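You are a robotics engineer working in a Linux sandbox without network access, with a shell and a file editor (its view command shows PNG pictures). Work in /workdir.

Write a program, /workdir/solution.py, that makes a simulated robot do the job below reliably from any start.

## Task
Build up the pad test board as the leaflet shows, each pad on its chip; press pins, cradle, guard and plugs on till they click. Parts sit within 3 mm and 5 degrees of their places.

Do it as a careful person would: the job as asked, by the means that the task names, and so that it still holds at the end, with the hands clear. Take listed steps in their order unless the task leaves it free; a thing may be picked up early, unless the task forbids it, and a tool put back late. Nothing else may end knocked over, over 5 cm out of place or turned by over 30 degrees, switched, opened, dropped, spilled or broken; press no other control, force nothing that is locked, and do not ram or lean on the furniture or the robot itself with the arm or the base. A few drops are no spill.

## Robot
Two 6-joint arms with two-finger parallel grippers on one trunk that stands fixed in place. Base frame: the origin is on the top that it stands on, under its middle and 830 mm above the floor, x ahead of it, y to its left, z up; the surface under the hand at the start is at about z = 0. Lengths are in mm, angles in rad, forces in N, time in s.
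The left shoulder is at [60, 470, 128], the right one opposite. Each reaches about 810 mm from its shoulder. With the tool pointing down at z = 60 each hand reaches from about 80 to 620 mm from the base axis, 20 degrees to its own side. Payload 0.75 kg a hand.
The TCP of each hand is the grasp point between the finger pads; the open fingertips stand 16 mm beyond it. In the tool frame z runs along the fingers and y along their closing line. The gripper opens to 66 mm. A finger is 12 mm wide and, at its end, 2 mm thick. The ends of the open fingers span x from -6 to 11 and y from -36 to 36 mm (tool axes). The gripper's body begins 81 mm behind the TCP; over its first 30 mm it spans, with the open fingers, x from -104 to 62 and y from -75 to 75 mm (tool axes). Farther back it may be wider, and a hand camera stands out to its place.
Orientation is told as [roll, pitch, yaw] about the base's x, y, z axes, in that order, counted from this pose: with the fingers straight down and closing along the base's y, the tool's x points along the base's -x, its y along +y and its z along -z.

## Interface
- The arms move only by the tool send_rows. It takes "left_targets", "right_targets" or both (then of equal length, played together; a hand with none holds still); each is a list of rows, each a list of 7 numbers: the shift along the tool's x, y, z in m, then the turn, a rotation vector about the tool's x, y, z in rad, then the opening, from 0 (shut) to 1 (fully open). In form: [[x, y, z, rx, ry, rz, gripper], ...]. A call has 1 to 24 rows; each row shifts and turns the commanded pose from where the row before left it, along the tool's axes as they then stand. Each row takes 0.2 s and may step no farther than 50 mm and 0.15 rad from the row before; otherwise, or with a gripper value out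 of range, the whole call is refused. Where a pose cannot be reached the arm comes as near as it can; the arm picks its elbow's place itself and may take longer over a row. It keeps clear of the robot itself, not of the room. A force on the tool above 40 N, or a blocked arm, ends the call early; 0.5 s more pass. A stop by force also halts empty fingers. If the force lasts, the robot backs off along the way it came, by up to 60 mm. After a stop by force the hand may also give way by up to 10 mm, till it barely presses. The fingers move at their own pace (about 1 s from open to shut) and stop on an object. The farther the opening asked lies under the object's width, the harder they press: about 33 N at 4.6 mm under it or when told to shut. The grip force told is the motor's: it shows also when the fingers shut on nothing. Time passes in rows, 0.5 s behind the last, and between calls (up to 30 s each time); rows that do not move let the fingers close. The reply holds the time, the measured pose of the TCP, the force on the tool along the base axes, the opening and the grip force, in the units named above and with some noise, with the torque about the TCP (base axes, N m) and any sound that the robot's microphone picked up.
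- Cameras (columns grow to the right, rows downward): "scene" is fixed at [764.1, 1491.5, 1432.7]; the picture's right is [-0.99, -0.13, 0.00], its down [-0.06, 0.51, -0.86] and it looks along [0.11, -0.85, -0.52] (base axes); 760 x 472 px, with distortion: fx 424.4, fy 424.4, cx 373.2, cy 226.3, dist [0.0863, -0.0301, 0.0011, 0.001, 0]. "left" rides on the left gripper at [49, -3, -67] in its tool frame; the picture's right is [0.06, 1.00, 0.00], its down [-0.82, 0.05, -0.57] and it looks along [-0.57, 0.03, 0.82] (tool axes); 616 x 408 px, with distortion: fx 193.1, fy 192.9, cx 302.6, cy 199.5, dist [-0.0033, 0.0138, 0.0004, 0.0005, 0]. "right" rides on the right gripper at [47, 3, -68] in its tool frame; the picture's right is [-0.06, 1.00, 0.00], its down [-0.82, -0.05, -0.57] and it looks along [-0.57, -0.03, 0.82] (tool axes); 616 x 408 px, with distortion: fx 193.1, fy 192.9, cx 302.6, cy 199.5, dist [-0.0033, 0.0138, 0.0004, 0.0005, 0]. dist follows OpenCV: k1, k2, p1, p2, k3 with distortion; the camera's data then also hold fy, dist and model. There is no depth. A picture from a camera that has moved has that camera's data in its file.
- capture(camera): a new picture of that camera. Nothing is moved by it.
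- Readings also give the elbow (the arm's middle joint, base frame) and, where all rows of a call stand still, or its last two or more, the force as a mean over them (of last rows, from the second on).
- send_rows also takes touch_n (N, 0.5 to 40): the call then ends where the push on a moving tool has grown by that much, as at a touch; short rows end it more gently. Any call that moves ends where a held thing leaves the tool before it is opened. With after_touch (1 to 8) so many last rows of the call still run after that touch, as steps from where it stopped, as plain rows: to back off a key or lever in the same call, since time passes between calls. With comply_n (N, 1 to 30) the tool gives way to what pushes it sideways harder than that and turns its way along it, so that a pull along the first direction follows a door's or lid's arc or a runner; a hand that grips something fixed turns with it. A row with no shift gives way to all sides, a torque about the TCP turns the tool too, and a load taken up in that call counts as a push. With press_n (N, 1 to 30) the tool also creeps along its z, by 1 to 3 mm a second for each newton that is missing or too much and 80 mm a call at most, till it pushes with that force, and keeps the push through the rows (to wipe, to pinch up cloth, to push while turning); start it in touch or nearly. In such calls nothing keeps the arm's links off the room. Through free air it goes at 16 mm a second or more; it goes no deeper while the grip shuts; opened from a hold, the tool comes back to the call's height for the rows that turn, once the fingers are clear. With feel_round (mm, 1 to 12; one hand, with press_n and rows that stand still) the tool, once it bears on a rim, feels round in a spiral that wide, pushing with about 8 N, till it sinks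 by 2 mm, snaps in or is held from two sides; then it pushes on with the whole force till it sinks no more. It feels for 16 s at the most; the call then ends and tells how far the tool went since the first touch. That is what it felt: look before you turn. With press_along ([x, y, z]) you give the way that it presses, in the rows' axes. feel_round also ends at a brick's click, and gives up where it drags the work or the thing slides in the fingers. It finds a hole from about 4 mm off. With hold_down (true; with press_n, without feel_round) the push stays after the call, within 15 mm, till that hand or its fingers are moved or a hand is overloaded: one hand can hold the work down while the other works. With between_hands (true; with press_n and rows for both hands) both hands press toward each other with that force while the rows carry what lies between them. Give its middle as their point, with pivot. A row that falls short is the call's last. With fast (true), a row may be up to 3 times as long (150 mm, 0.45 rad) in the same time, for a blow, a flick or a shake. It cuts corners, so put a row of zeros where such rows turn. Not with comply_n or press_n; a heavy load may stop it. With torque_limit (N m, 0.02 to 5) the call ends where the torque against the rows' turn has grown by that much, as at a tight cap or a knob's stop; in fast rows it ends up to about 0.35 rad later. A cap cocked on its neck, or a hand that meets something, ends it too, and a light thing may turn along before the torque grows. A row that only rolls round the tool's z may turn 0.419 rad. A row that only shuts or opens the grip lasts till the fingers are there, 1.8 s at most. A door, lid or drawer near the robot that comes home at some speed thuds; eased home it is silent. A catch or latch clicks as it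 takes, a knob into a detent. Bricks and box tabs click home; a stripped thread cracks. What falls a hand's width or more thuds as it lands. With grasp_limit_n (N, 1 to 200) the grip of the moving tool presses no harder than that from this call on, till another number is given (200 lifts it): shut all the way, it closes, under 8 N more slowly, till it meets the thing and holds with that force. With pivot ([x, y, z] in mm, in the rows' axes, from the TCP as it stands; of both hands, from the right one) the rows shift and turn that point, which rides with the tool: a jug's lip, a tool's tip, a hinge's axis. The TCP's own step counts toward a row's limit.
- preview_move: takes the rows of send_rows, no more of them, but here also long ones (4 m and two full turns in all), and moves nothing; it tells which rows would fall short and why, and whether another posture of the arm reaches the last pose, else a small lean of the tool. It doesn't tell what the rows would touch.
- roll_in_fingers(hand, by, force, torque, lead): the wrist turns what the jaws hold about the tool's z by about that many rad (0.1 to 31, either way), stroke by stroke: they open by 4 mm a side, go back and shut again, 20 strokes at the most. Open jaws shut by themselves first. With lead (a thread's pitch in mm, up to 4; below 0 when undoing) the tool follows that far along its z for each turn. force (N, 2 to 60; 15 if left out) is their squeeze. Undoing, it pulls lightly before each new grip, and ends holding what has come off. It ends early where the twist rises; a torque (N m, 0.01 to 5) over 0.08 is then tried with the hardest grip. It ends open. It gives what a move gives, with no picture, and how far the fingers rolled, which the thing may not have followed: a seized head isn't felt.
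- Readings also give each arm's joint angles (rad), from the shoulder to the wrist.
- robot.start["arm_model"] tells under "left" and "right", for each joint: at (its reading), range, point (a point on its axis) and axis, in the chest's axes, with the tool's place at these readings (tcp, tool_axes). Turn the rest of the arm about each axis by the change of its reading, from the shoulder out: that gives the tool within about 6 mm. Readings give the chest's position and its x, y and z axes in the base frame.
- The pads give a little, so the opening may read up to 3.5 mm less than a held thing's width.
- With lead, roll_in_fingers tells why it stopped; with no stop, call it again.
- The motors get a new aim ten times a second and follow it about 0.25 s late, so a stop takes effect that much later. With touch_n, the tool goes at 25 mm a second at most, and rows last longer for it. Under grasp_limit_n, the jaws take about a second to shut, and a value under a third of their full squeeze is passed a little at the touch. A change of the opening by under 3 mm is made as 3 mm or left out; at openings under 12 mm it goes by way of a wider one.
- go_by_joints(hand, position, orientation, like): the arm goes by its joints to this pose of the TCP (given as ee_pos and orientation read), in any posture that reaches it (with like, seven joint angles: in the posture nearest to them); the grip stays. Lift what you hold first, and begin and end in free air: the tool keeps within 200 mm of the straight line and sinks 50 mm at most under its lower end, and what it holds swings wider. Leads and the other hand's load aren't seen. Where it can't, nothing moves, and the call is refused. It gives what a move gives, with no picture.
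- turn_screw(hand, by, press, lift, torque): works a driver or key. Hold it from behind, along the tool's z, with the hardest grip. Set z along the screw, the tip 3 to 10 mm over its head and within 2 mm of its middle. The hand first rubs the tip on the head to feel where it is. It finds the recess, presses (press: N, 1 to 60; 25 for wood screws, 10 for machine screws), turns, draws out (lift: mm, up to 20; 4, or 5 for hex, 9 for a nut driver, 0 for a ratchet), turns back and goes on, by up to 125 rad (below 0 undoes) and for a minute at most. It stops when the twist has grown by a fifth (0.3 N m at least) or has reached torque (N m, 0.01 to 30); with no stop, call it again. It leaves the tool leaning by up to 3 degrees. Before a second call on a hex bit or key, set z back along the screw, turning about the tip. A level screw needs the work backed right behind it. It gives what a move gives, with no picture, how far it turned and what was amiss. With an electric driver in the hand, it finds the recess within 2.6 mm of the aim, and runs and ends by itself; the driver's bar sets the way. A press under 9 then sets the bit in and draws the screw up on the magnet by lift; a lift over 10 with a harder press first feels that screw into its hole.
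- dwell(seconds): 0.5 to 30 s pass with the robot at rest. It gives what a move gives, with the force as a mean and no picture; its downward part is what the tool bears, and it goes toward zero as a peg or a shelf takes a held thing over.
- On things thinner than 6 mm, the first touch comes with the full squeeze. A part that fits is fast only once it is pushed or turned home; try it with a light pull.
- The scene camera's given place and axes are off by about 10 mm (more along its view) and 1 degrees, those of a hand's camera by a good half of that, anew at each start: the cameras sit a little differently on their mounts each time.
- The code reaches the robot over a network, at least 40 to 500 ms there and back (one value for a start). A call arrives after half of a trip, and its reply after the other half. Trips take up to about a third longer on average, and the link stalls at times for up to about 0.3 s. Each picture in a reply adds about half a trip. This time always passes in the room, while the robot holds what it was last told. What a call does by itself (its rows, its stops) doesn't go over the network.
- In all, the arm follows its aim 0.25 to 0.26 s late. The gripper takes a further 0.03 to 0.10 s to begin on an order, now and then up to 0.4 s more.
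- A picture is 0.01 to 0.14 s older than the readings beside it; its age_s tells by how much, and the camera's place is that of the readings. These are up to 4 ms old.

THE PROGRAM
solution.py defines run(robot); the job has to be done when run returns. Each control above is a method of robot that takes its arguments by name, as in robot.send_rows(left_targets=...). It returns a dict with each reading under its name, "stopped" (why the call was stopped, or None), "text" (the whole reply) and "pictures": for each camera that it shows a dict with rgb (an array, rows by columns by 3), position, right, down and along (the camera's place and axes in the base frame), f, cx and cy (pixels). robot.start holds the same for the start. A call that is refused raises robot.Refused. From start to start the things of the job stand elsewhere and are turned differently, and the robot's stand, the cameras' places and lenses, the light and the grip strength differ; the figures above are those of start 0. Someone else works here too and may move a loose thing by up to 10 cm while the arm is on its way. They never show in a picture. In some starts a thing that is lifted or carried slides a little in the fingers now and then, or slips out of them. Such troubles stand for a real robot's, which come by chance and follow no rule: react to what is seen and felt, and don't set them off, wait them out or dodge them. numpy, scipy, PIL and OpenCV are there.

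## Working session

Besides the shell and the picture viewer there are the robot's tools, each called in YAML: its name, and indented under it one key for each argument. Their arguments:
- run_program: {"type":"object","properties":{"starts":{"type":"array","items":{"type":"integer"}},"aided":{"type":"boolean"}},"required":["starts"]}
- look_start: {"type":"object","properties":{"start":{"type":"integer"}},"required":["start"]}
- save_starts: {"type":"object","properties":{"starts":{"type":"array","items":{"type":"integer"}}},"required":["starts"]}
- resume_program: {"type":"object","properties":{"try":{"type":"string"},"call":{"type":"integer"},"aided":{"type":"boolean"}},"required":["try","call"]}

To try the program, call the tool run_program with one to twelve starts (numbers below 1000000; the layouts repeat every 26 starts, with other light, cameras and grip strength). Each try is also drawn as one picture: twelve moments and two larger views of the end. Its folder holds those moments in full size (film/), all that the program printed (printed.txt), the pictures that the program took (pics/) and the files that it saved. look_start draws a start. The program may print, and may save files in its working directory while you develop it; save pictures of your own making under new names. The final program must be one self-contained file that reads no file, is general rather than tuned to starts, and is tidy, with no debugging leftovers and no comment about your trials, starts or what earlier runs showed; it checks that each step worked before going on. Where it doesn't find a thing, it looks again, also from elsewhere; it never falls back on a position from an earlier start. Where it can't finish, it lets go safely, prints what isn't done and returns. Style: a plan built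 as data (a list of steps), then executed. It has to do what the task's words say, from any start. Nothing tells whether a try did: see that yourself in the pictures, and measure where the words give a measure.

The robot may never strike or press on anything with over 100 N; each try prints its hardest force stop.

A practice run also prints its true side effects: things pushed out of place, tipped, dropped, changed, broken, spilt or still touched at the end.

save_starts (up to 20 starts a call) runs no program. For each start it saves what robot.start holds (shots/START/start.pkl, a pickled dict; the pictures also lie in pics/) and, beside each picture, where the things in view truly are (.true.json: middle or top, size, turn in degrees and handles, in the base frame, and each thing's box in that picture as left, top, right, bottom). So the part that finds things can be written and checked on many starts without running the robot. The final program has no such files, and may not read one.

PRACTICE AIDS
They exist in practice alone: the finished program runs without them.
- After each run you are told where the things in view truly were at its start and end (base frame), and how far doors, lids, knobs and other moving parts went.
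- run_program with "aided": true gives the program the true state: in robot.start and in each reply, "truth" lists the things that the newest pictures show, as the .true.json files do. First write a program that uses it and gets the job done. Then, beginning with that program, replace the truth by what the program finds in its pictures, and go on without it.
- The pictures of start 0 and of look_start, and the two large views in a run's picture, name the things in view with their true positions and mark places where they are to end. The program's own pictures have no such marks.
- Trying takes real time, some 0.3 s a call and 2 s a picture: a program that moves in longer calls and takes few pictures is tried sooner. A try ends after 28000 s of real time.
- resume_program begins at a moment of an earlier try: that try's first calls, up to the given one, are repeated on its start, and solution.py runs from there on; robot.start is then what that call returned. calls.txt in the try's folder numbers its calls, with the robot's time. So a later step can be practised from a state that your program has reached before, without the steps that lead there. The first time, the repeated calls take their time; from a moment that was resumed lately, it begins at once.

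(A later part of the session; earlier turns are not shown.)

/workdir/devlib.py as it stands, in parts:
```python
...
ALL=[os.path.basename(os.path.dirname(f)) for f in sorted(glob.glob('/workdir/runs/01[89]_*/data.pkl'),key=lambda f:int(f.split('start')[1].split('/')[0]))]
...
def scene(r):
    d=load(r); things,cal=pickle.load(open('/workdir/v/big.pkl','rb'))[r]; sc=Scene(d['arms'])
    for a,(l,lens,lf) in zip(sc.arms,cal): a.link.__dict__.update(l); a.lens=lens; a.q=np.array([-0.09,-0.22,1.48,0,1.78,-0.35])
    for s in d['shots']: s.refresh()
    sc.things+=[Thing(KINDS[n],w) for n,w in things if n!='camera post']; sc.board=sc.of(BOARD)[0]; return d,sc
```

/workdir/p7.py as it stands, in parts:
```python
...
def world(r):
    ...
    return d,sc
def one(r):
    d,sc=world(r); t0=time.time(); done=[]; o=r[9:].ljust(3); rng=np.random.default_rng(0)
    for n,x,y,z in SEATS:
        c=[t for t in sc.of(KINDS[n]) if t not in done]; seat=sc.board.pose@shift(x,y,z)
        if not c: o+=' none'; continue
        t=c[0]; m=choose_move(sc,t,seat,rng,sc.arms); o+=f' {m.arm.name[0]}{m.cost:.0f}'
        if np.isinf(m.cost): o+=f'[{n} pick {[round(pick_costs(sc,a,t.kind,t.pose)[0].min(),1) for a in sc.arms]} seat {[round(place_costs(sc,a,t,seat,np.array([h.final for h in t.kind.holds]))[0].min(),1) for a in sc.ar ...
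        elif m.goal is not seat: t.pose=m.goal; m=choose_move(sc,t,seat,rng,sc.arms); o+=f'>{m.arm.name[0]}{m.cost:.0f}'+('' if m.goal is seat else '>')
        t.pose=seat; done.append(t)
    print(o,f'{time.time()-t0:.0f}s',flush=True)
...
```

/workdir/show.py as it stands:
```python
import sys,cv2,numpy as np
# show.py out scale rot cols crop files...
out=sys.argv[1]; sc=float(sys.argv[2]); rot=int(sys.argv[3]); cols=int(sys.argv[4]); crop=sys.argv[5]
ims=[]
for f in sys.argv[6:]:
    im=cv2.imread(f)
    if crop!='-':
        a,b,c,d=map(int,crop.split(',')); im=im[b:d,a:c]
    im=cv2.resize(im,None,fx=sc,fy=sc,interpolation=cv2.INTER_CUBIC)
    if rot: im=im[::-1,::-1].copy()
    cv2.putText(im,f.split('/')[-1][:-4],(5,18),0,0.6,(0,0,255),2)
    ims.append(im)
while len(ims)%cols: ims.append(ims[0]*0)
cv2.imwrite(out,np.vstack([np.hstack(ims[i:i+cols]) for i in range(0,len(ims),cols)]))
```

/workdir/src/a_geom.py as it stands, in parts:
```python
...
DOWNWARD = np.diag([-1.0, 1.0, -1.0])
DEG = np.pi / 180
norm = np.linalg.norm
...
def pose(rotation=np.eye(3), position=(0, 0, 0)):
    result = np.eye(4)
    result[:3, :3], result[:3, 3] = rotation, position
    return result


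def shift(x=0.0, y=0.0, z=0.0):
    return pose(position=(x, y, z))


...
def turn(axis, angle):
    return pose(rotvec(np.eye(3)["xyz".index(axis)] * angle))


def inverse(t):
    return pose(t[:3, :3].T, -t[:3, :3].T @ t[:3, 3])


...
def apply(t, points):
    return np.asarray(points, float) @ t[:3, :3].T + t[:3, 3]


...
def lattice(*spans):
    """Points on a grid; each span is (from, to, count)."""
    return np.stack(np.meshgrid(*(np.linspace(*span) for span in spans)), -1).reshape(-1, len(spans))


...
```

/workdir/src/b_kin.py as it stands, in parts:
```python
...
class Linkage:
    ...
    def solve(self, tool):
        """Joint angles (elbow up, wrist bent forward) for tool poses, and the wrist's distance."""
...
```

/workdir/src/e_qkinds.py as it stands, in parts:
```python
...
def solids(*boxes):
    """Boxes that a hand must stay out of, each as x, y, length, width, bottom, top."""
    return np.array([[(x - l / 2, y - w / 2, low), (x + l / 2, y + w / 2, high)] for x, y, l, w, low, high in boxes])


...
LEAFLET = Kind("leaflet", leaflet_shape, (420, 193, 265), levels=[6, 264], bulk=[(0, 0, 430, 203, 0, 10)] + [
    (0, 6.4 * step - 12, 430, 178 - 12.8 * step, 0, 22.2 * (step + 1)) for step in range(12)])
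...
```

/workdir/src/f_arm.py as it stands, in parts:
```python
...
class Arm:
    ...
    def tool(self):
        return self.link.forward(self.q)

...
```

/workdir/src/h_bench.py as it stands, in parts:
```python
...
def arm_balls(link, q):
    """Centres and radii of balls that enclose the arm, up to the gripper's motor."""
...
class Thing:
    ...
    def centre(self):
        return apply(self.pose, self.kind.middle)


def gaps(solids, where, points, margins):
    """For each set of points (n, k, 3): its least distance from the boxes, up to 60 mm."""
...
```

```bash
cd /workdir; cat > t.py <<'E'
from p7 import *
for r,h,tcp in(('019_start9',0,(649.61,212.06,132.36)),('019_start12',1,(644.93,-184.22,135.38))):
    d,sc=scene(r); a=sc.arms[h]; L=sc.of(LEAFLET)[0]; print(r,len([s for s in d['shots'] if s.arm is a]))
    for s in d['shots']:
        if s.arm is a and s.at is not None:
            b,rad=arm_balls(a.link,s.q); g=[gaps(LEAFLET.solids,L.pose,b[None,k:k+1],rad[k:k+1])[0] for k in range(len(b))]
            if min(g)<30: print(s.tag,s.tool[:3,3].round(),round(min(g)),np.argmin(g))
    for tilt in(0,15,30):
        az=np.arctan2(tcp[1]-a.link.stand[1,3],tcp[0]-60); q=a.link.solve(shift(*tcp)@turn('z',az)@turn('y',-tilt*DEG)@pose(DOWNWARD))[0]
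        b,rad=arm_balls(a.link,q); g=[gaps(LEAFLET.solids,L.pose,b[None,k:k+1],rad[k:k+1])[0] for k in range(len(b))]; k=np.argmin(g); print(' tilt',tilt,round(min(g)),k,apply(inverse(L.pose),b[k]))
E
OMP_NUM_THREADS=1 python t.py; ls runs/019_start9 runs/019_start9/film; grep -i -h leaflet runs/019_start9/*.txt | cut -c1-300 | head -5
```

```text
019_start9 37
push pin [309.  89.  94.] 15 9
push pin 2 [317. 126.  89.] 30 6
push pin [303.  26. 111.] 5 9
push pin 2 [316.  62. 102.] 19 9
push pin [328.  40. 104.] -14 9
push pin 2 [350.  71.  97.] -6 9
sensor plug [544. 328. 101.] -20 8
sensor plug 2 [565. 362.  94.] -33 10
sensor plug [596. 275. 107.] -41 8
sensor plug 2 [559. 254.  90.] -31 8
fan cradle [589. 198. 142.] -30 8
fan cradle 2 [552. 195. 139.] -2 8
cooling fan [630. 373. 112.] 2 8
cooling fan 2 [670. 375. 119.] -32 10
cooling fan [653. 261.  97.] -34 10
cooling fan 2 [636. 297.  77.] -18 8
fan guard [680. 320. 126.] -28 10
fan guard 2 [656. 349. 106.] -8 8
 tilt 0 -57 8 [ 66.92  43.83 193.37]
 tilt 15 -54 8 [ 66.45  44.67 196.33]
 tilt 30 -31 8 [ 51.3   74.23 259.07]
019_start12 35
fan guard [280. -21. 125.] -34 8
fan guard 2 [293. -58. 121.] -16 8
push pin [ 461. -212.  101.] -2 7
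push pin 2 [ 454. -172.  104.] -12 7
push pin [ 531. -142.  109.] -32 9
push pin 2 [ 522. -105.  111.] -40 8
heat sink [ 578. -280.  133.] -37 9
heat sink 2 [ 565. -318.  133.] -17 9
gap pad [ 576. -170.  126.] -42 8
gap pad 2 [ 573. -207.  107.] -35 9
gap pad [ 607. -212.  125.] -34 9
gap pad 2 [ 600. -173.  135.] -44 8
gap pad [ 650. -258.  115.] -42 8
gap pad 2 [ 643. -295.   97.] -39 9
push pin [ 690. -225.   83.] -44 8
push pin 2 [ 694. -191.  112.] -46 7
 tilt 0 -57 7 [-127.11   43.61  185.11]
 tilt 15 -58 7 [-126.91   44.44  187.76]
 tilt 30 -46 8 [-164.51   58.58  247.71]
runs/019_start9:
calls.txt
data.pkl
film
film.png
pics
printed.txt
solution.py

runs/019_start9/film:
00_0s.png
01_20s.png
02_46s.png
03_65s.png
04_91s.png
05_113s.png
06_150s.png
07_179s.png
08_230s.png
09_281s.png
10_349s.png
11_391s.png
```

look_start:
  start: 9

```text
time: 0.0
left_ee_pos: [390.2, 328.2, 271.5]
left_orientation: [0.006, 0.011, 0.007]
left_ft_force: [0.3, 0.0, 0.8]
left_wrist_torque: [0.01, 0.0, 0.01]
left_opening: 65.9
left_gripper_force: 0.0
left_joint angles: [0.407, 0.017, 0.0, 1.405, -0.002, 1.731, 0.412]
left_elbow: [120.1, 444.2, 427.1]
right_ee_pos: [350.7, -48.5, 217.0]
right_orientation: [-0.01, 0.007, 0.001]
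right_ft_force: [0.4, 1.1, 0.2]
right_wrist_torque: [0.0, 0.0, 0.0]
right_opening: 65.9
right_gripper_force: 0.0
right_joint angles: [0.967, 0.639, 0.0, 0.653, 0.0, 1.866, 0.965]
right_elbow: [188.9, -284.0, 333.9]
chest position: [0.0, -0.0, 128.0]
chest axes: [[1.0, 0.0, 0.0], [0.0, 1.0, 0.0], [0.0, 0.0, 1.0]]
head pan, tilt: [0.209, 0.805]
pictures: runs/020_start9/pics/000_scene.png, runs/020_start9/pics/000_right.png, runs/020_start9/pics/000_left.png
```

```bash
cd /workdir; python - <<'E'
import cv2
print(cv2.imread('runs/019_start9/film/09_281s.png').shape)
E
python show.py v/a.png 1 0 2 - runs/019_start9/film/{00_0s,08_230s,09_281s,11_391s}.png
```

```text
(400, 640, 3)
```

View /workdir/v/a.png

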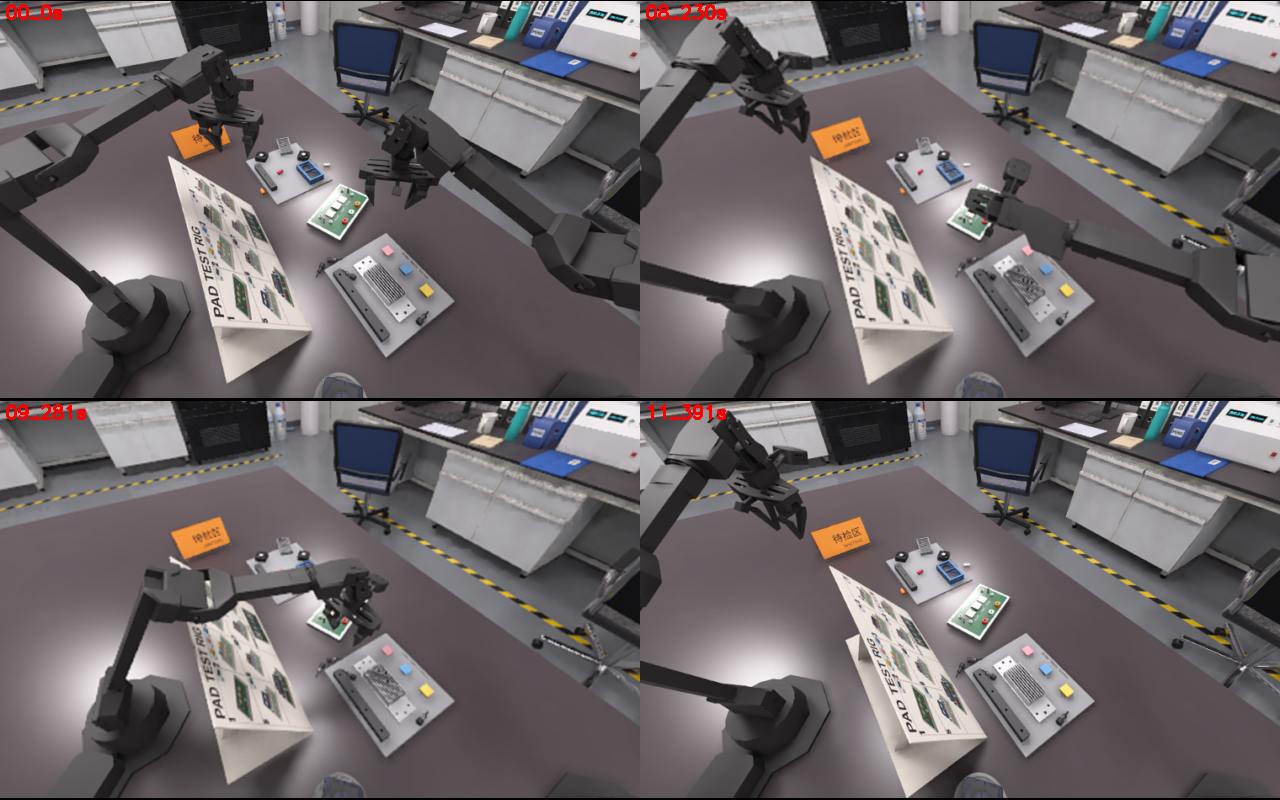

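```bash
cd /workdir
cat > t.py <<'E'
from p7 import *
ims=[]
for r in ALL:
    d,sc=world(r); L=sc.of(LEAFLET)[0]; a=min(sc.arms,key=lambda a:norm(a.link.stand[:2,3]-L.pose[:2,3])); c=a.link.stand[:2,3]
    pol=lambda p:(round(norm(p[:2]-c)),round(np.arctan2(p[1]-c[1],p[0]-c[0])*a.link.side/DEG))
    if norm(L.pose[:2,3]-c)>400: continue
    base=np.vstack([lattice((-210,210,43),(-96,96,20),(0,0,1))]); hit={}
    for sw in range(0,131,3):
        T=shift(*c,0)@turn('z',-sw*DEG*a.link.side)@shift(*-c,0)@L.pose; P=apply(T,base)[None]
        for t in sc.things:
            if t is L: continue
            sol=t.kind.solids if 'tray' not in t.kind.name else solids((0,0,*t.kind.size[:2],0,8))
            g=gaps(sol,t.pose,P+(0,0,min(t.centre[2],4) if not t.kind.holds else t.centre[2]),np.zeros(len(base)))[0]
            if g<15: hit[t.kind.name]=round(min(g,hit.get(t.kind.name,99)))
    print(r[9:],a.name,'top',[pol(apply(L.pose,(x,57,0))) for x in(-210,0,210)],'front',[pol(apply(L.pose,(x,-96,0))) for x in(-210,210)],hit)
    sc.things.remove(L)
E
OMP_NUM_THREADS=1 python t.py; sed -i 's/^    d,sc=world(r); t0=time.time(); done=\[\]/    d,sc=world(r); aside(sc); t0=time.time(); done=[]/; s/^def one(r):/def aside(sc):\n    L=sc.of(LEAFLET)[0]; a=min(sc.arms,key=lambda a:norm(a.link.stand[:2,3]-L.pose[:2,3])); c=a.link.stand[:2,3]\n    if norm(L.pose[:2,3]-c)<400: L.pose=shift(*c,0)@turn("z",-125*DEG*a.link.side)@shift(*-c,0)@L.pose\ndef one(r):/' p7.py; OMP_NUM_THREADS=1 python p7.py
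```

```text
0 right top [(292, 7), (189, 53), (272, 103)] front [(408, 24), (394, 87)] {"robot's foot": -4}
1 right top [(285, 4), (188, 52), (279, 100)] front [(402, 21), (399, 84)] {"robot's foot": -4, 'board': 4}
4 left top [(261, 95), (211, 43), (330, 5)] front [(393, 81), (441, 21)] {"robot's foot": 10, 'pin': -1}
5 left top [(297, 97), (194, 52), (275, 3)] front [(413, 81), (398, 19)] {"robot's foot": 1, 'fan tray': 6}
8 right top [(337, 0), (180, 33), (199, 100)] front [(430, 18), (333, 84)] {"robot's foot": -4}
9 left top [(272, 99), (179, 48), (280, -1)] front [(390, 81), (396, 17)] {"robot's foot": -4}
10 left top [(323, 109), (184, 71), (227, 11)] front [(425, 91), (358, 27)] {'camera post': -1, "robot's foot": -4, 'heat sink tray': 1, 'pin': 3, 'board': -4, 'fan tray': -4, 'fan': -10}
11 left top [(309, 104), (193, 62), (260, 9)] front [(421, 87), (386, 25)] {"robot's foot": -3, 'board': -3, 'white plug': -5, 'fan tray': -2}
12 right top [(200, 8), (196, 72), (353, 102)] front [(339, 22), (447, 85)] {"robot's foot": -4, 'guard': -5, 'fan tray': 11, 'board': -1, 'heat sink tray': -4, 'pin': 0}
13 left top [(348, 104), (200, 71), (216, 11)] front [(447, 87), (353, 25)] {'camera post': 5, "robot's foot": -4, 'fan tray': -4, 'white plug': -3}
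15 left top [(274, 84), (219, 35), (331, -4)] front [(405, 70), (446, 11)] {}
17 left top [(307, 89), (202, 46), (276, -3)] front [(423, 73), (401, 12)] {"robot's foot": 7, 'fan tray': -4}
20 left top [(254, 85), (196, 31), (317, -9)] front [(383, 69), (428, 7)] {"robot's foot": -2}
21 left top [(319, 87), (235, 46), (311, 3)] front [(444, 73), (438, 16)] {'fan tray': -4, 'orange plug': -3}
23 left top [(320, 103), (211, 63), (273, 14)] front [(436, 88), (402, 28)] {'camera post': 14, "robot's foot": 12, 'pin': 11, 'fan tray': -3}
24 left top [(381, 99), (222, 72), (204, 13)] front [(475, 83), (349, 24)] {'camera post': 3, "robot's foot": -4, 'heat sink tray': -4, 'board': -4, 'fan tray': -4}
25 left top [(310, 103), (214, 61), (288, 14)] front [(430, 88), (415, 29)] {'camera post': 15, 'fan tray': 2}
32 right top [(263, -5), (170, 48), (278, 97)] front [(380, 13), (391, 79)] {"robot's foot": -4, 'fan': -8, 'fan tray': 8}
42 right top [(213, 0), (164, 66), (311, 105)] front [(340, 18), (408, 86)] {"robot's foot": -4, 'heat sink tray': -4, 'pin': -4}
1   r2 r1 r7 r2 r4>r1 r1 r4>r1 linf[pin pick [(inf), (inf)] seat [(inf), (0.0)]] l4>r0 r1 r0 r1 r5 l1 l1 12s
0   r1 r1 r2 r1 r4>r1 linf[pin pick [(inf), (inf)] seat [(0.3), (0.3)]] linf[pin pick [(inf), (inf)] seat [(0.0), (0.0)]] r1 l2 l1 r1 l2 l4>r1 l3>r1 l4>r1 14s
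4   l1 l1 l2 l1 r2 l1 r4>l2 r2 linf[cradle pick [(inf), (inf)] seat [(0.0), (inf)]] l0 l1 l3 l4>l1 linf[white plug pick [(inf), (inf)] seat [(0.1), (0.2)]] linf[orange plug pick [(inf), (inf)] seat [(0.2), (0.2)]] 12s
2   l0 l0 l0 l0 l6 l1 l1 l3>l1 r0 r0 r0 r0 r2 r1 r4>r1 15s
5   r0 r0 r1 r0 l8>l1 r4>r1 r1 r3 l1 l1 l1 linf[guard pick [(inf), (inf)] seat [(0.4), (0.0)]] l4>r1 l4>r1 l4>r2 15s
7   l0 l0 l0 l0 l2 l2 l2 l1 r0 r0 l1 r1 r2 r6>r1 r6>r1 17s
8   r2 r1 r3 r1 r1 r2 r4>r1 r4>r1 r0 r0 r0 r2 r2 linf[white plug pick [(0.0), (inf)] seat [(inf), (0.4)]] l1 9s
9   l1 l1 l2 l0 l4 r3>r1 linf[pin pick [(inf), (inf)] seat [(0.0), (0.3)]] l4>l1 l3 l1 l2 l4 l3>l1 none l6>l1 11s
10  r1 l1 r1 l0 linf[pin pick [(inf), (inf)] seat [(0.0), (0.1)]] r3 r1 l9>l1 l0 l0 l1 l2 l2 l1 l4>l1 10s
12  r1 r1 r1 r0 r4>r1 r7>r1 linf[pin pick [(inf), (inf)] seat [(0.2), (0.1)]] none r2 l1 r0 r0 l3 l3 l1 8s
11  r0 r0 r1 r1 linf[pin pick [(inf), (inf)] seat [(0.0), (0.0)]] r9>r1 r4>r1 l0 linf[cradle pick [(inf), (inf)] seat [(0.0), (0.5)]] l0 l0 linf[guard pick [(inf), (inf)] seat [(0.0), (0.7)]] l1 l4>l1 l1 21s
13  r0 r0 r0 r0 r1 linf[pin pick [(inf), (inf)] seat [(0.0), (0.2)]] l3>l1 r6>r1 l1 l1 l1 l3 l1 l1 l1 10s
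14  l0 l0 l0 l0 l1 l1 l1 l4>l1 r0 r1 r0 r0 l1 r2 r4>l1 15s
15  r1 r1 r1 l2 r1 r3>r1 r1 linf[pin pick [(inf), (inf)] seat [(0.1), (0.1)]] l1 l0 l0 l8>l0 l4>l1 l2 l3 14s
17  r0 r0 r0 r0 linf[pin pick [(inf), (inf)] seat [(0.0), (0.0)]] r1 linf[pin pick [(inf), (inf)] seat [(0.0), (0.1)]] r4>r1 l0 l1 l1 l3 l3>l1 l1 l3 13s
19  l0 l0 l1 l0 l2 l8>l1 linf[pin pick [(inf), (inf)] seat [(0.0), (0.1)]] l7>l1 r0 r0 r0 r0 r1 r1 r1 17s
20  l1 l1 r2 l0 r8>r1 r3 r1 r1 l3 l1 l7>l0 l1 none l5>l1 l4>l1 12s
21  r0 r1 r1 r0 r6 r3 r1 l0 l2 l0 l1 l2 l4>r1 l5>r1 linf[orange plug pick [(inf), (inf)] seat [(inf), (0.2)]] 11s
23  r1 l1 l2 l1 r5>l1 l1 r1 l1 l1 l1 l1 l5 linf[red plug pick [(0.2), (inf)] seat [(inf), (0.3)]] linf[white plug pick [(1.2), (inf)] seat [(inf), (0.7)]] l4>r3 10s
24  l1 l1 l2 l2 r1 r1 r1 l1 l3 l1 l1 l1 l3>l1 l1 l4>l1 8s
32  r1 r1 r1 r0 r1 r1 r1 r1 r0 r2 r0 r2 l1 linf[white plug pick [(inf), (inf)] seat [(0.4), (0.4)]] l1 6s
25  r1 r1 r0 r0 r3>r1 r4>r1 r3>r1 r1 linf[cradle pick [(inf), (inf)] seat [(0.5), (0.0)]] l1 l1 linf[guard pick [(inf), (inf)] seat [(0.6), (0.0)]] l2 l2 l1 15s
42  r0 r0 r1 r0 r1 r4 r3>r1 r0 l0 r1 r0 l0 linf[red plug pick [(inf), (inf)] seat [(0.2), (0.0)]] l3>l1 l2 12s
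```

```bash
cd /workdir && ls && wc -l src/* && cat build.sh
```

```text
build.sh
dev.py
devlib.py
lay.py
lib0.py
old
p1.py
p2.py
p3.py
p4.py
p5.py
p6.py
p7.py
pics
runs
shots
show.py
solution.py
src
start0
t.py
t2.py
t22.py
t24.py
t3.py
t4.py
v
vw.py
x
   89 src/a_geom.py
   73 src/b_kin.py
  100 src/c_shape.py
  162 src/d_shot.py
   98 src/e_parts.py
  107 src/e_qkinds.py
   99 src/f_arm.py
   99 src/g_calib.py
  158 src/h_bench.py
  130 src/i_plan.py
  142 src/j_scene.py
   86 src/k_grasp.py
 1343 total
#!/bin/sh
# build.sh [extra.py ...] : src/* (+ extras) -> solution.py
cat /workdir/src/*.py "$@" > /workdir/solution.py
python -c "import ast;ast.parse(open('/workdir/solution.py').read())"
```

```bash
cd /workdir && cat src/a_geom.py src/b_kin.py src/c_shape.py
```

```text
import copy
from collections import namedtuple

import cv2
import numpy as np
from scipy import ndimage
from scipy.optimize import least_squares
from scipy.spatial.transform import Rotation

# ---------------------------------------------------------------- geometry
# Lengths are in mm. A pose is a 4 x 4 matrix, a twist is a shift and a rotation vector.

UP = np.array([0.0, 0.0, 1.0])
DOWNWARD = np.diag([-1.0, 1.0, -1.0])
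DEG = np.pi / 180
norm = np.linalg.norm


def unit(v):
    return v / np.maximum(norm(v, axis=-1, keepdims=True), 1e-12)


def pose(rotation=np.eye(3), position=(0, 0, 0)):
    result = np.eye(4)
    result[:3, :3], result[:3, 3] = rotation, position
    return result


def shift(x=0.0, y=0.0, z=0.0):
    return pose(position=(x, y, z))


def rotvec(vector):
    return cv2.Rodrigues(np.array(vector, float))[0]


def turn(axis, angle):
    return pose(rotvec(np.eye(3)["xyz".index(axis)] * angle))


def inverse(t):
    return pose(t[:3, :3].T, -t[:3, :3].T @ t[:3, 3])


def from_twist(twist):
    return pose(rotvec(twist[3:6]), twist[:3])


def to_twist(t):
    return np.concatenate([t[..., :3, 3], Rotation.from_matrix(t[..., :3, :3]).as_rotvec()], -1)


def apply(t, points):
    return np.asarray(points, float) @ t[:3, :3].T + t[:3, 3]


def heading(t):
    return np.arctan2(t[1, 0], t[0, 0])


def flat(x, y, z, yaw):
    return shift(x, y, z) @ turn("z", yaw)


def wrap(angle):
    return (angle + np.pi) % (2 * np.pi) - np.pi


def ramp(value, low, high):
    return np.clip((value - low) / (high - low), 0, 1)


def spread(millimetres, degrees):
    """Standard deviations of a twist; each argument is one number or one for each axis."""
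    return np.r_[np.ones(3) * millimetres, np.ones(3) * degrees * DEG]


def lattice(*spans):
    """Points on a grid; each span is (from, to, count)."""
    return np.stack(np.meshgrid(*(np.linspace(*span) for span in spans)), -1).reshape(-1, len(spans))


def between(start, end, pace):
    """Poses on the straight way from start to end, without the first."""
    rotation = to_twist(inverse(start) @ end)[3:]
    way = end[:3, 3] - start[:3, 3]
    count = int(max(norm(way) / pace, norm(rotation) * 250 / pace)) + 1
    return np.array([pose(start[:3, :3] @ rotvec(rotation * share), start[:3, 3] + way * share)
                     for share in np.arange(1, count + 1) / count])


# ---------------------------------------------------------------- arm kinematics

JOINTS = [0, 1, 3, 4, 5, 6]


def spin(axis, angles):
    """Rotation matrices about the y or z axis for an array of angles."""
    cos, sin = np.cos(angles), np.sin(angles)
    result = np.zeros(np.shape(angles) + (3, 3))
    i, j, k = (0, 1, 2) if axis == "z" else (2, 0, 1)
    result[..., i, i], result[..., j, j], result[..., k, k] = cos, cos, 1
    result[..., j, i], result[..., i, j] = sin, -sin
    return result


class Linkage:
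    """The geometry of one arm: turret, shoulder, elbow and a wrist whose three axes meet.

    Joint angles are those that the motors read; stand, offsets and tip tell how the real arm differs."""

    def __init__(self, model, chest):
        points, angles = np.array(model["point"]), np.array(model["at"])
        self.side = np.sign(model["axis"][0][2])
        self.stand = shift(*points[1][:2], points[1, 2] + chest[2])
        self.limits = np.array(model["range"])[JOINTS]
        self.upper, self.fore = norm(points[3] - points[1]), norm(points[5] - points[3])
        self.hand = norm(np.array(model["tcp"]) - points[5]) * UP
        self.offsets, self.tip = np.zeros(6), np.zeros(3)
        outward = (np.cos(angles[0]), self.side * np.sin(angles[0]), 0)
        self.crook = np.arctan2((points[3] - points[1]) @ outward, points[3, 2] - points[1, 2]) - angles[1]

    def chain(self, q):
        """Elbow, wrist, tool pose and the six joint axes for joint angles q (..., 6)."""
        q = q + self.offsets
        turret = self.stand[:3, :3] @ spin("z", self.side * q[..., 0])
        elbow = self.stand[:3, 3] + self.upper * (turret @ spin("y", q[..., 1] + self.crook))[..., 2]
        fore = turret @ spin("y", q[..., 1] + q[..., 2]) @ spin("z", self.side * q[..., 3])
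        wrist = elbow + self.fore * fore[..., 2]
        tool = np.zeros(q.shape[:-1] + (4, 4))
        tool[..., :3, :3] = fore @ spin("y", q[..., 4]) @ spin("z", self.side * q[..., 5])
        tool[..., :3, 3], tool[..., 3, 3] = wrist + tool[..., :3, :3] @ (self.hand + self.tip), 1
        axes = [self.side * turret[..., 2], turret[..., 1], turret[..., 1],
                self.side * fore[..., 2], fore[..., 1], self.side * tool[..., :3, 2]]
        return elbow, wrist, tool, np.stack(axes, -2)

    def forward(self, q):
        return self.chain(q)[2]

    def levers(self, q, point):
        """How a point that rides with the hand moves with each joint, and the joints' axes."""
        elbow, wrist, _, axes = self.chain(q)
        shoulder = np.broadcast_to(self.stand[:3, 3], elbow.shape)
        pivots = np.stack([shoulder, shoulder, elbow, wrist, wrist, wrist], -2)
        return np.cross(axes, np.asarray(point)[..., None, :] - pivots), axes

    def solve(self, tool):
        """Joint angles (elbow up, wrist bent forward) for tool poses, and the wrist's distance."""
        tool = inverse(self.stand) @ tool
        reach = tool[..., :3, 3] - tool[..., :3, :3] @ (self.hand + self.tip)
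        distance, outward = norm(reach, axis=-1), norm(reach[..., :2], axis=-1)
        azimuth = np.arctan2(reach[..., 1], reach[..., 0])
        cosine = (distance ** 2 - self.upper ** 2 - self.fore ** 2) / (2 * self.upper * self.fore)
        bend = np.arccos(np.clip(cosine, -1, 1))
        lean = np.arctan2(outward, reach[..., 2])
        lean = lean - np.arctan2(self.fore * np.sin(bend), self.upper + self.fore * np.cos(bend))
        rest = np.swapaxes(spin("z", azimuth) @ spin("y", lean + bend), -1, -2) @ tool[..., :3, :3]
        q = np.stack([self.side * azimuth, lean - self.crook, bend + self.crook,
                      self.side * np.arctan2(rest[..., 1, 2], rest[..., 0, 2]),
                      np.arccos(np.clip(rest[..., 2, 2], -1, 1)),
                      self.side * np.arctan2(rest[..., 2, 1], -rest[..., 2, 0])], -1)
        return q - self.offsets, distance


# ---------------------------------------------------------------- shapes

class Shape:
    """A part: boxes and upright rods that hide what lies behind them, and edges that show.

    tone tells how the sides of its rods show: "light" against all around them, or as a "dark rim".
    What lies below the waist has to fit as well as what lies above it."""

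    def __init__(self, pitch, tone=None, waist=0):
        self.pitch, self.tone, self.waist = pitch, tone, waist
        self.boxes, self.rods, self.sides = np.zeros((0, 2, 3)), np.zeros((0, 5)), []
        self.points, self.tangents = np.zeros((0, 3)), np.zeros((0, 3))

    def _add(self, points, tangents):
        self.points = np.vstack([self.points, points])
        self.tangents = np.vstack([self.tangents, tangents])
        return self

    def _along(self, a, b):
        a, b = np.array(a, float), np.array(b, float)
        count = max(1, int(norm(b - a) / self.pitch))
        share = (np.arange(count)[:, None] + 0.7) / (count + 0.4)
        return a + share * (b - a), np.tile(unit(b - a), (count, 1))

    def line(self, a, b):
        return self._add(*self._along(a, b))

    def frame(self, x, y, length, width, z):
        corners = [(x + i * length / 2, y + j * width / 2, z)
                   for i, j in ((-1, -1), (1, -1), (1, 1), (-1, 1))]
        for k in range(4):
            self.line(corners[k - 1], corners[k])
        return self

    def ring(self, x, y, diameter, z):
        count = max(10, int(np.pi * diameter / self.pitch))
        angle = np.arange(count) * 2 * np.pi / count
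        radial = np.c_[np.cos(angle), np.sin(angle), 0 * angle]
        return self._add(radial * diameter / 2 + (x, y, z), np.cross(UP, radial))

    def box(self, x, y, length, width, bottom, top, edges="top foot corners"):
        solid = [(x - length / 2, y - width / 2, bottom), (x + length / 2, y + width / 2, top)]
        self.boxes = np.vstack([self.boxes, [solid]])
        if "top" in edges:
            self.frame(x, y, length, width, top)
        if "foot" in edges:
            self.frame(x, y, length, width, bottom)
        if "corners" in edges:
            for i in (x - length / 2, x + length / 2):
                for j in (y - width / 2, y + width / 2):
                    self.line((i, j, bottom), (i, j, top))
        return self

    def rod(self, x, y, diameter, bottom, top, edges="top foot sides"):
        self.rods = np.vstack([self.rods, (x, y, diameter / 2, bottom, top)])
        if "top" in edges:
            self.ring(x, y, diameter, top)
        if "foot" in edges:
            self.ring(x, y, diameter, bottom)
        if "sides" in edges:
            self.sides.append((self._along((x, y, bottom), (x, y, top))[0], diameter / 2))
        return self

    def hides(self, eye, points, slack=0.25):
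        """Which of the points lie behind a solid, seen from eye (both in the part's frame)."""
        rays = points - eye
        rays = np.where(np.abs(rays) < 1e-9, 1e-9, rays)[:, None]
        low = (self.boxes[:, 0] + slack - eye) / rays
        high = (self.boxes[:, 1] - slack - eye) / rays
        enter, leave = np.minimum(low, high).max(2), np.maximum(low, high).min(2)
        hidden = ((enter < leave) & (enter < 1) & (leave > 0)).any(1)
        offset = eye[:2] - self.rods[:, :2]
        a, b = (rays[..., :2] ** 2).sum(2), (rays[..., :2] * offset).sum(2)
        square = b * b - a * ((offset ** 2).sum(1) - (self.rods[:, 2] - slack) ** 2)
        root = np.sqrt(np.maximum(square, 0))
        low = (self.rods[:, 3] + slack - eye[2]) / rays[..., 2]
        high = (self.rods[:, 4] - slack - eye[2]) / rays[..., 2]
        enter = np.maximum((-b - root) / a, np.minimum(low, high))
        leave = np.minimum((-b + root) / a, np.maximum(low, high))
        return hidden | ((square > 0) & (enter < leave) & (enter < 1) & (leave > 0)).any(1)

    def edges(self, eye):
        """All edge points and their directions, with the rods' outlines as seen from eye."""
        points, tangents = [self.points], [self.tangents]
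        for axis, radius in self.sides:
            toward = (eye - axis[0]) * (1, 1, 0)
            cosine = min(radius / max(norm(toward), 1e-6), 1.0)
            toward = unit(toward)
            for sign in (-1, 1):
                radial = cosine * toward + sign * np.sqrt(1 - cosine ** 2) * np.cross(UP, toward)
                points.append(axis + radius * radial)
                tangents.append(np.tile(sign * UP, (len(axis), 1)))
        return np.vstack(points), np.vstack(tangents)

    def outline(self, eye):
        points, tangents = self.edges(eye)
        seen = ~self.hides(eye, points)
        return points[seen], tangents[seen]
```

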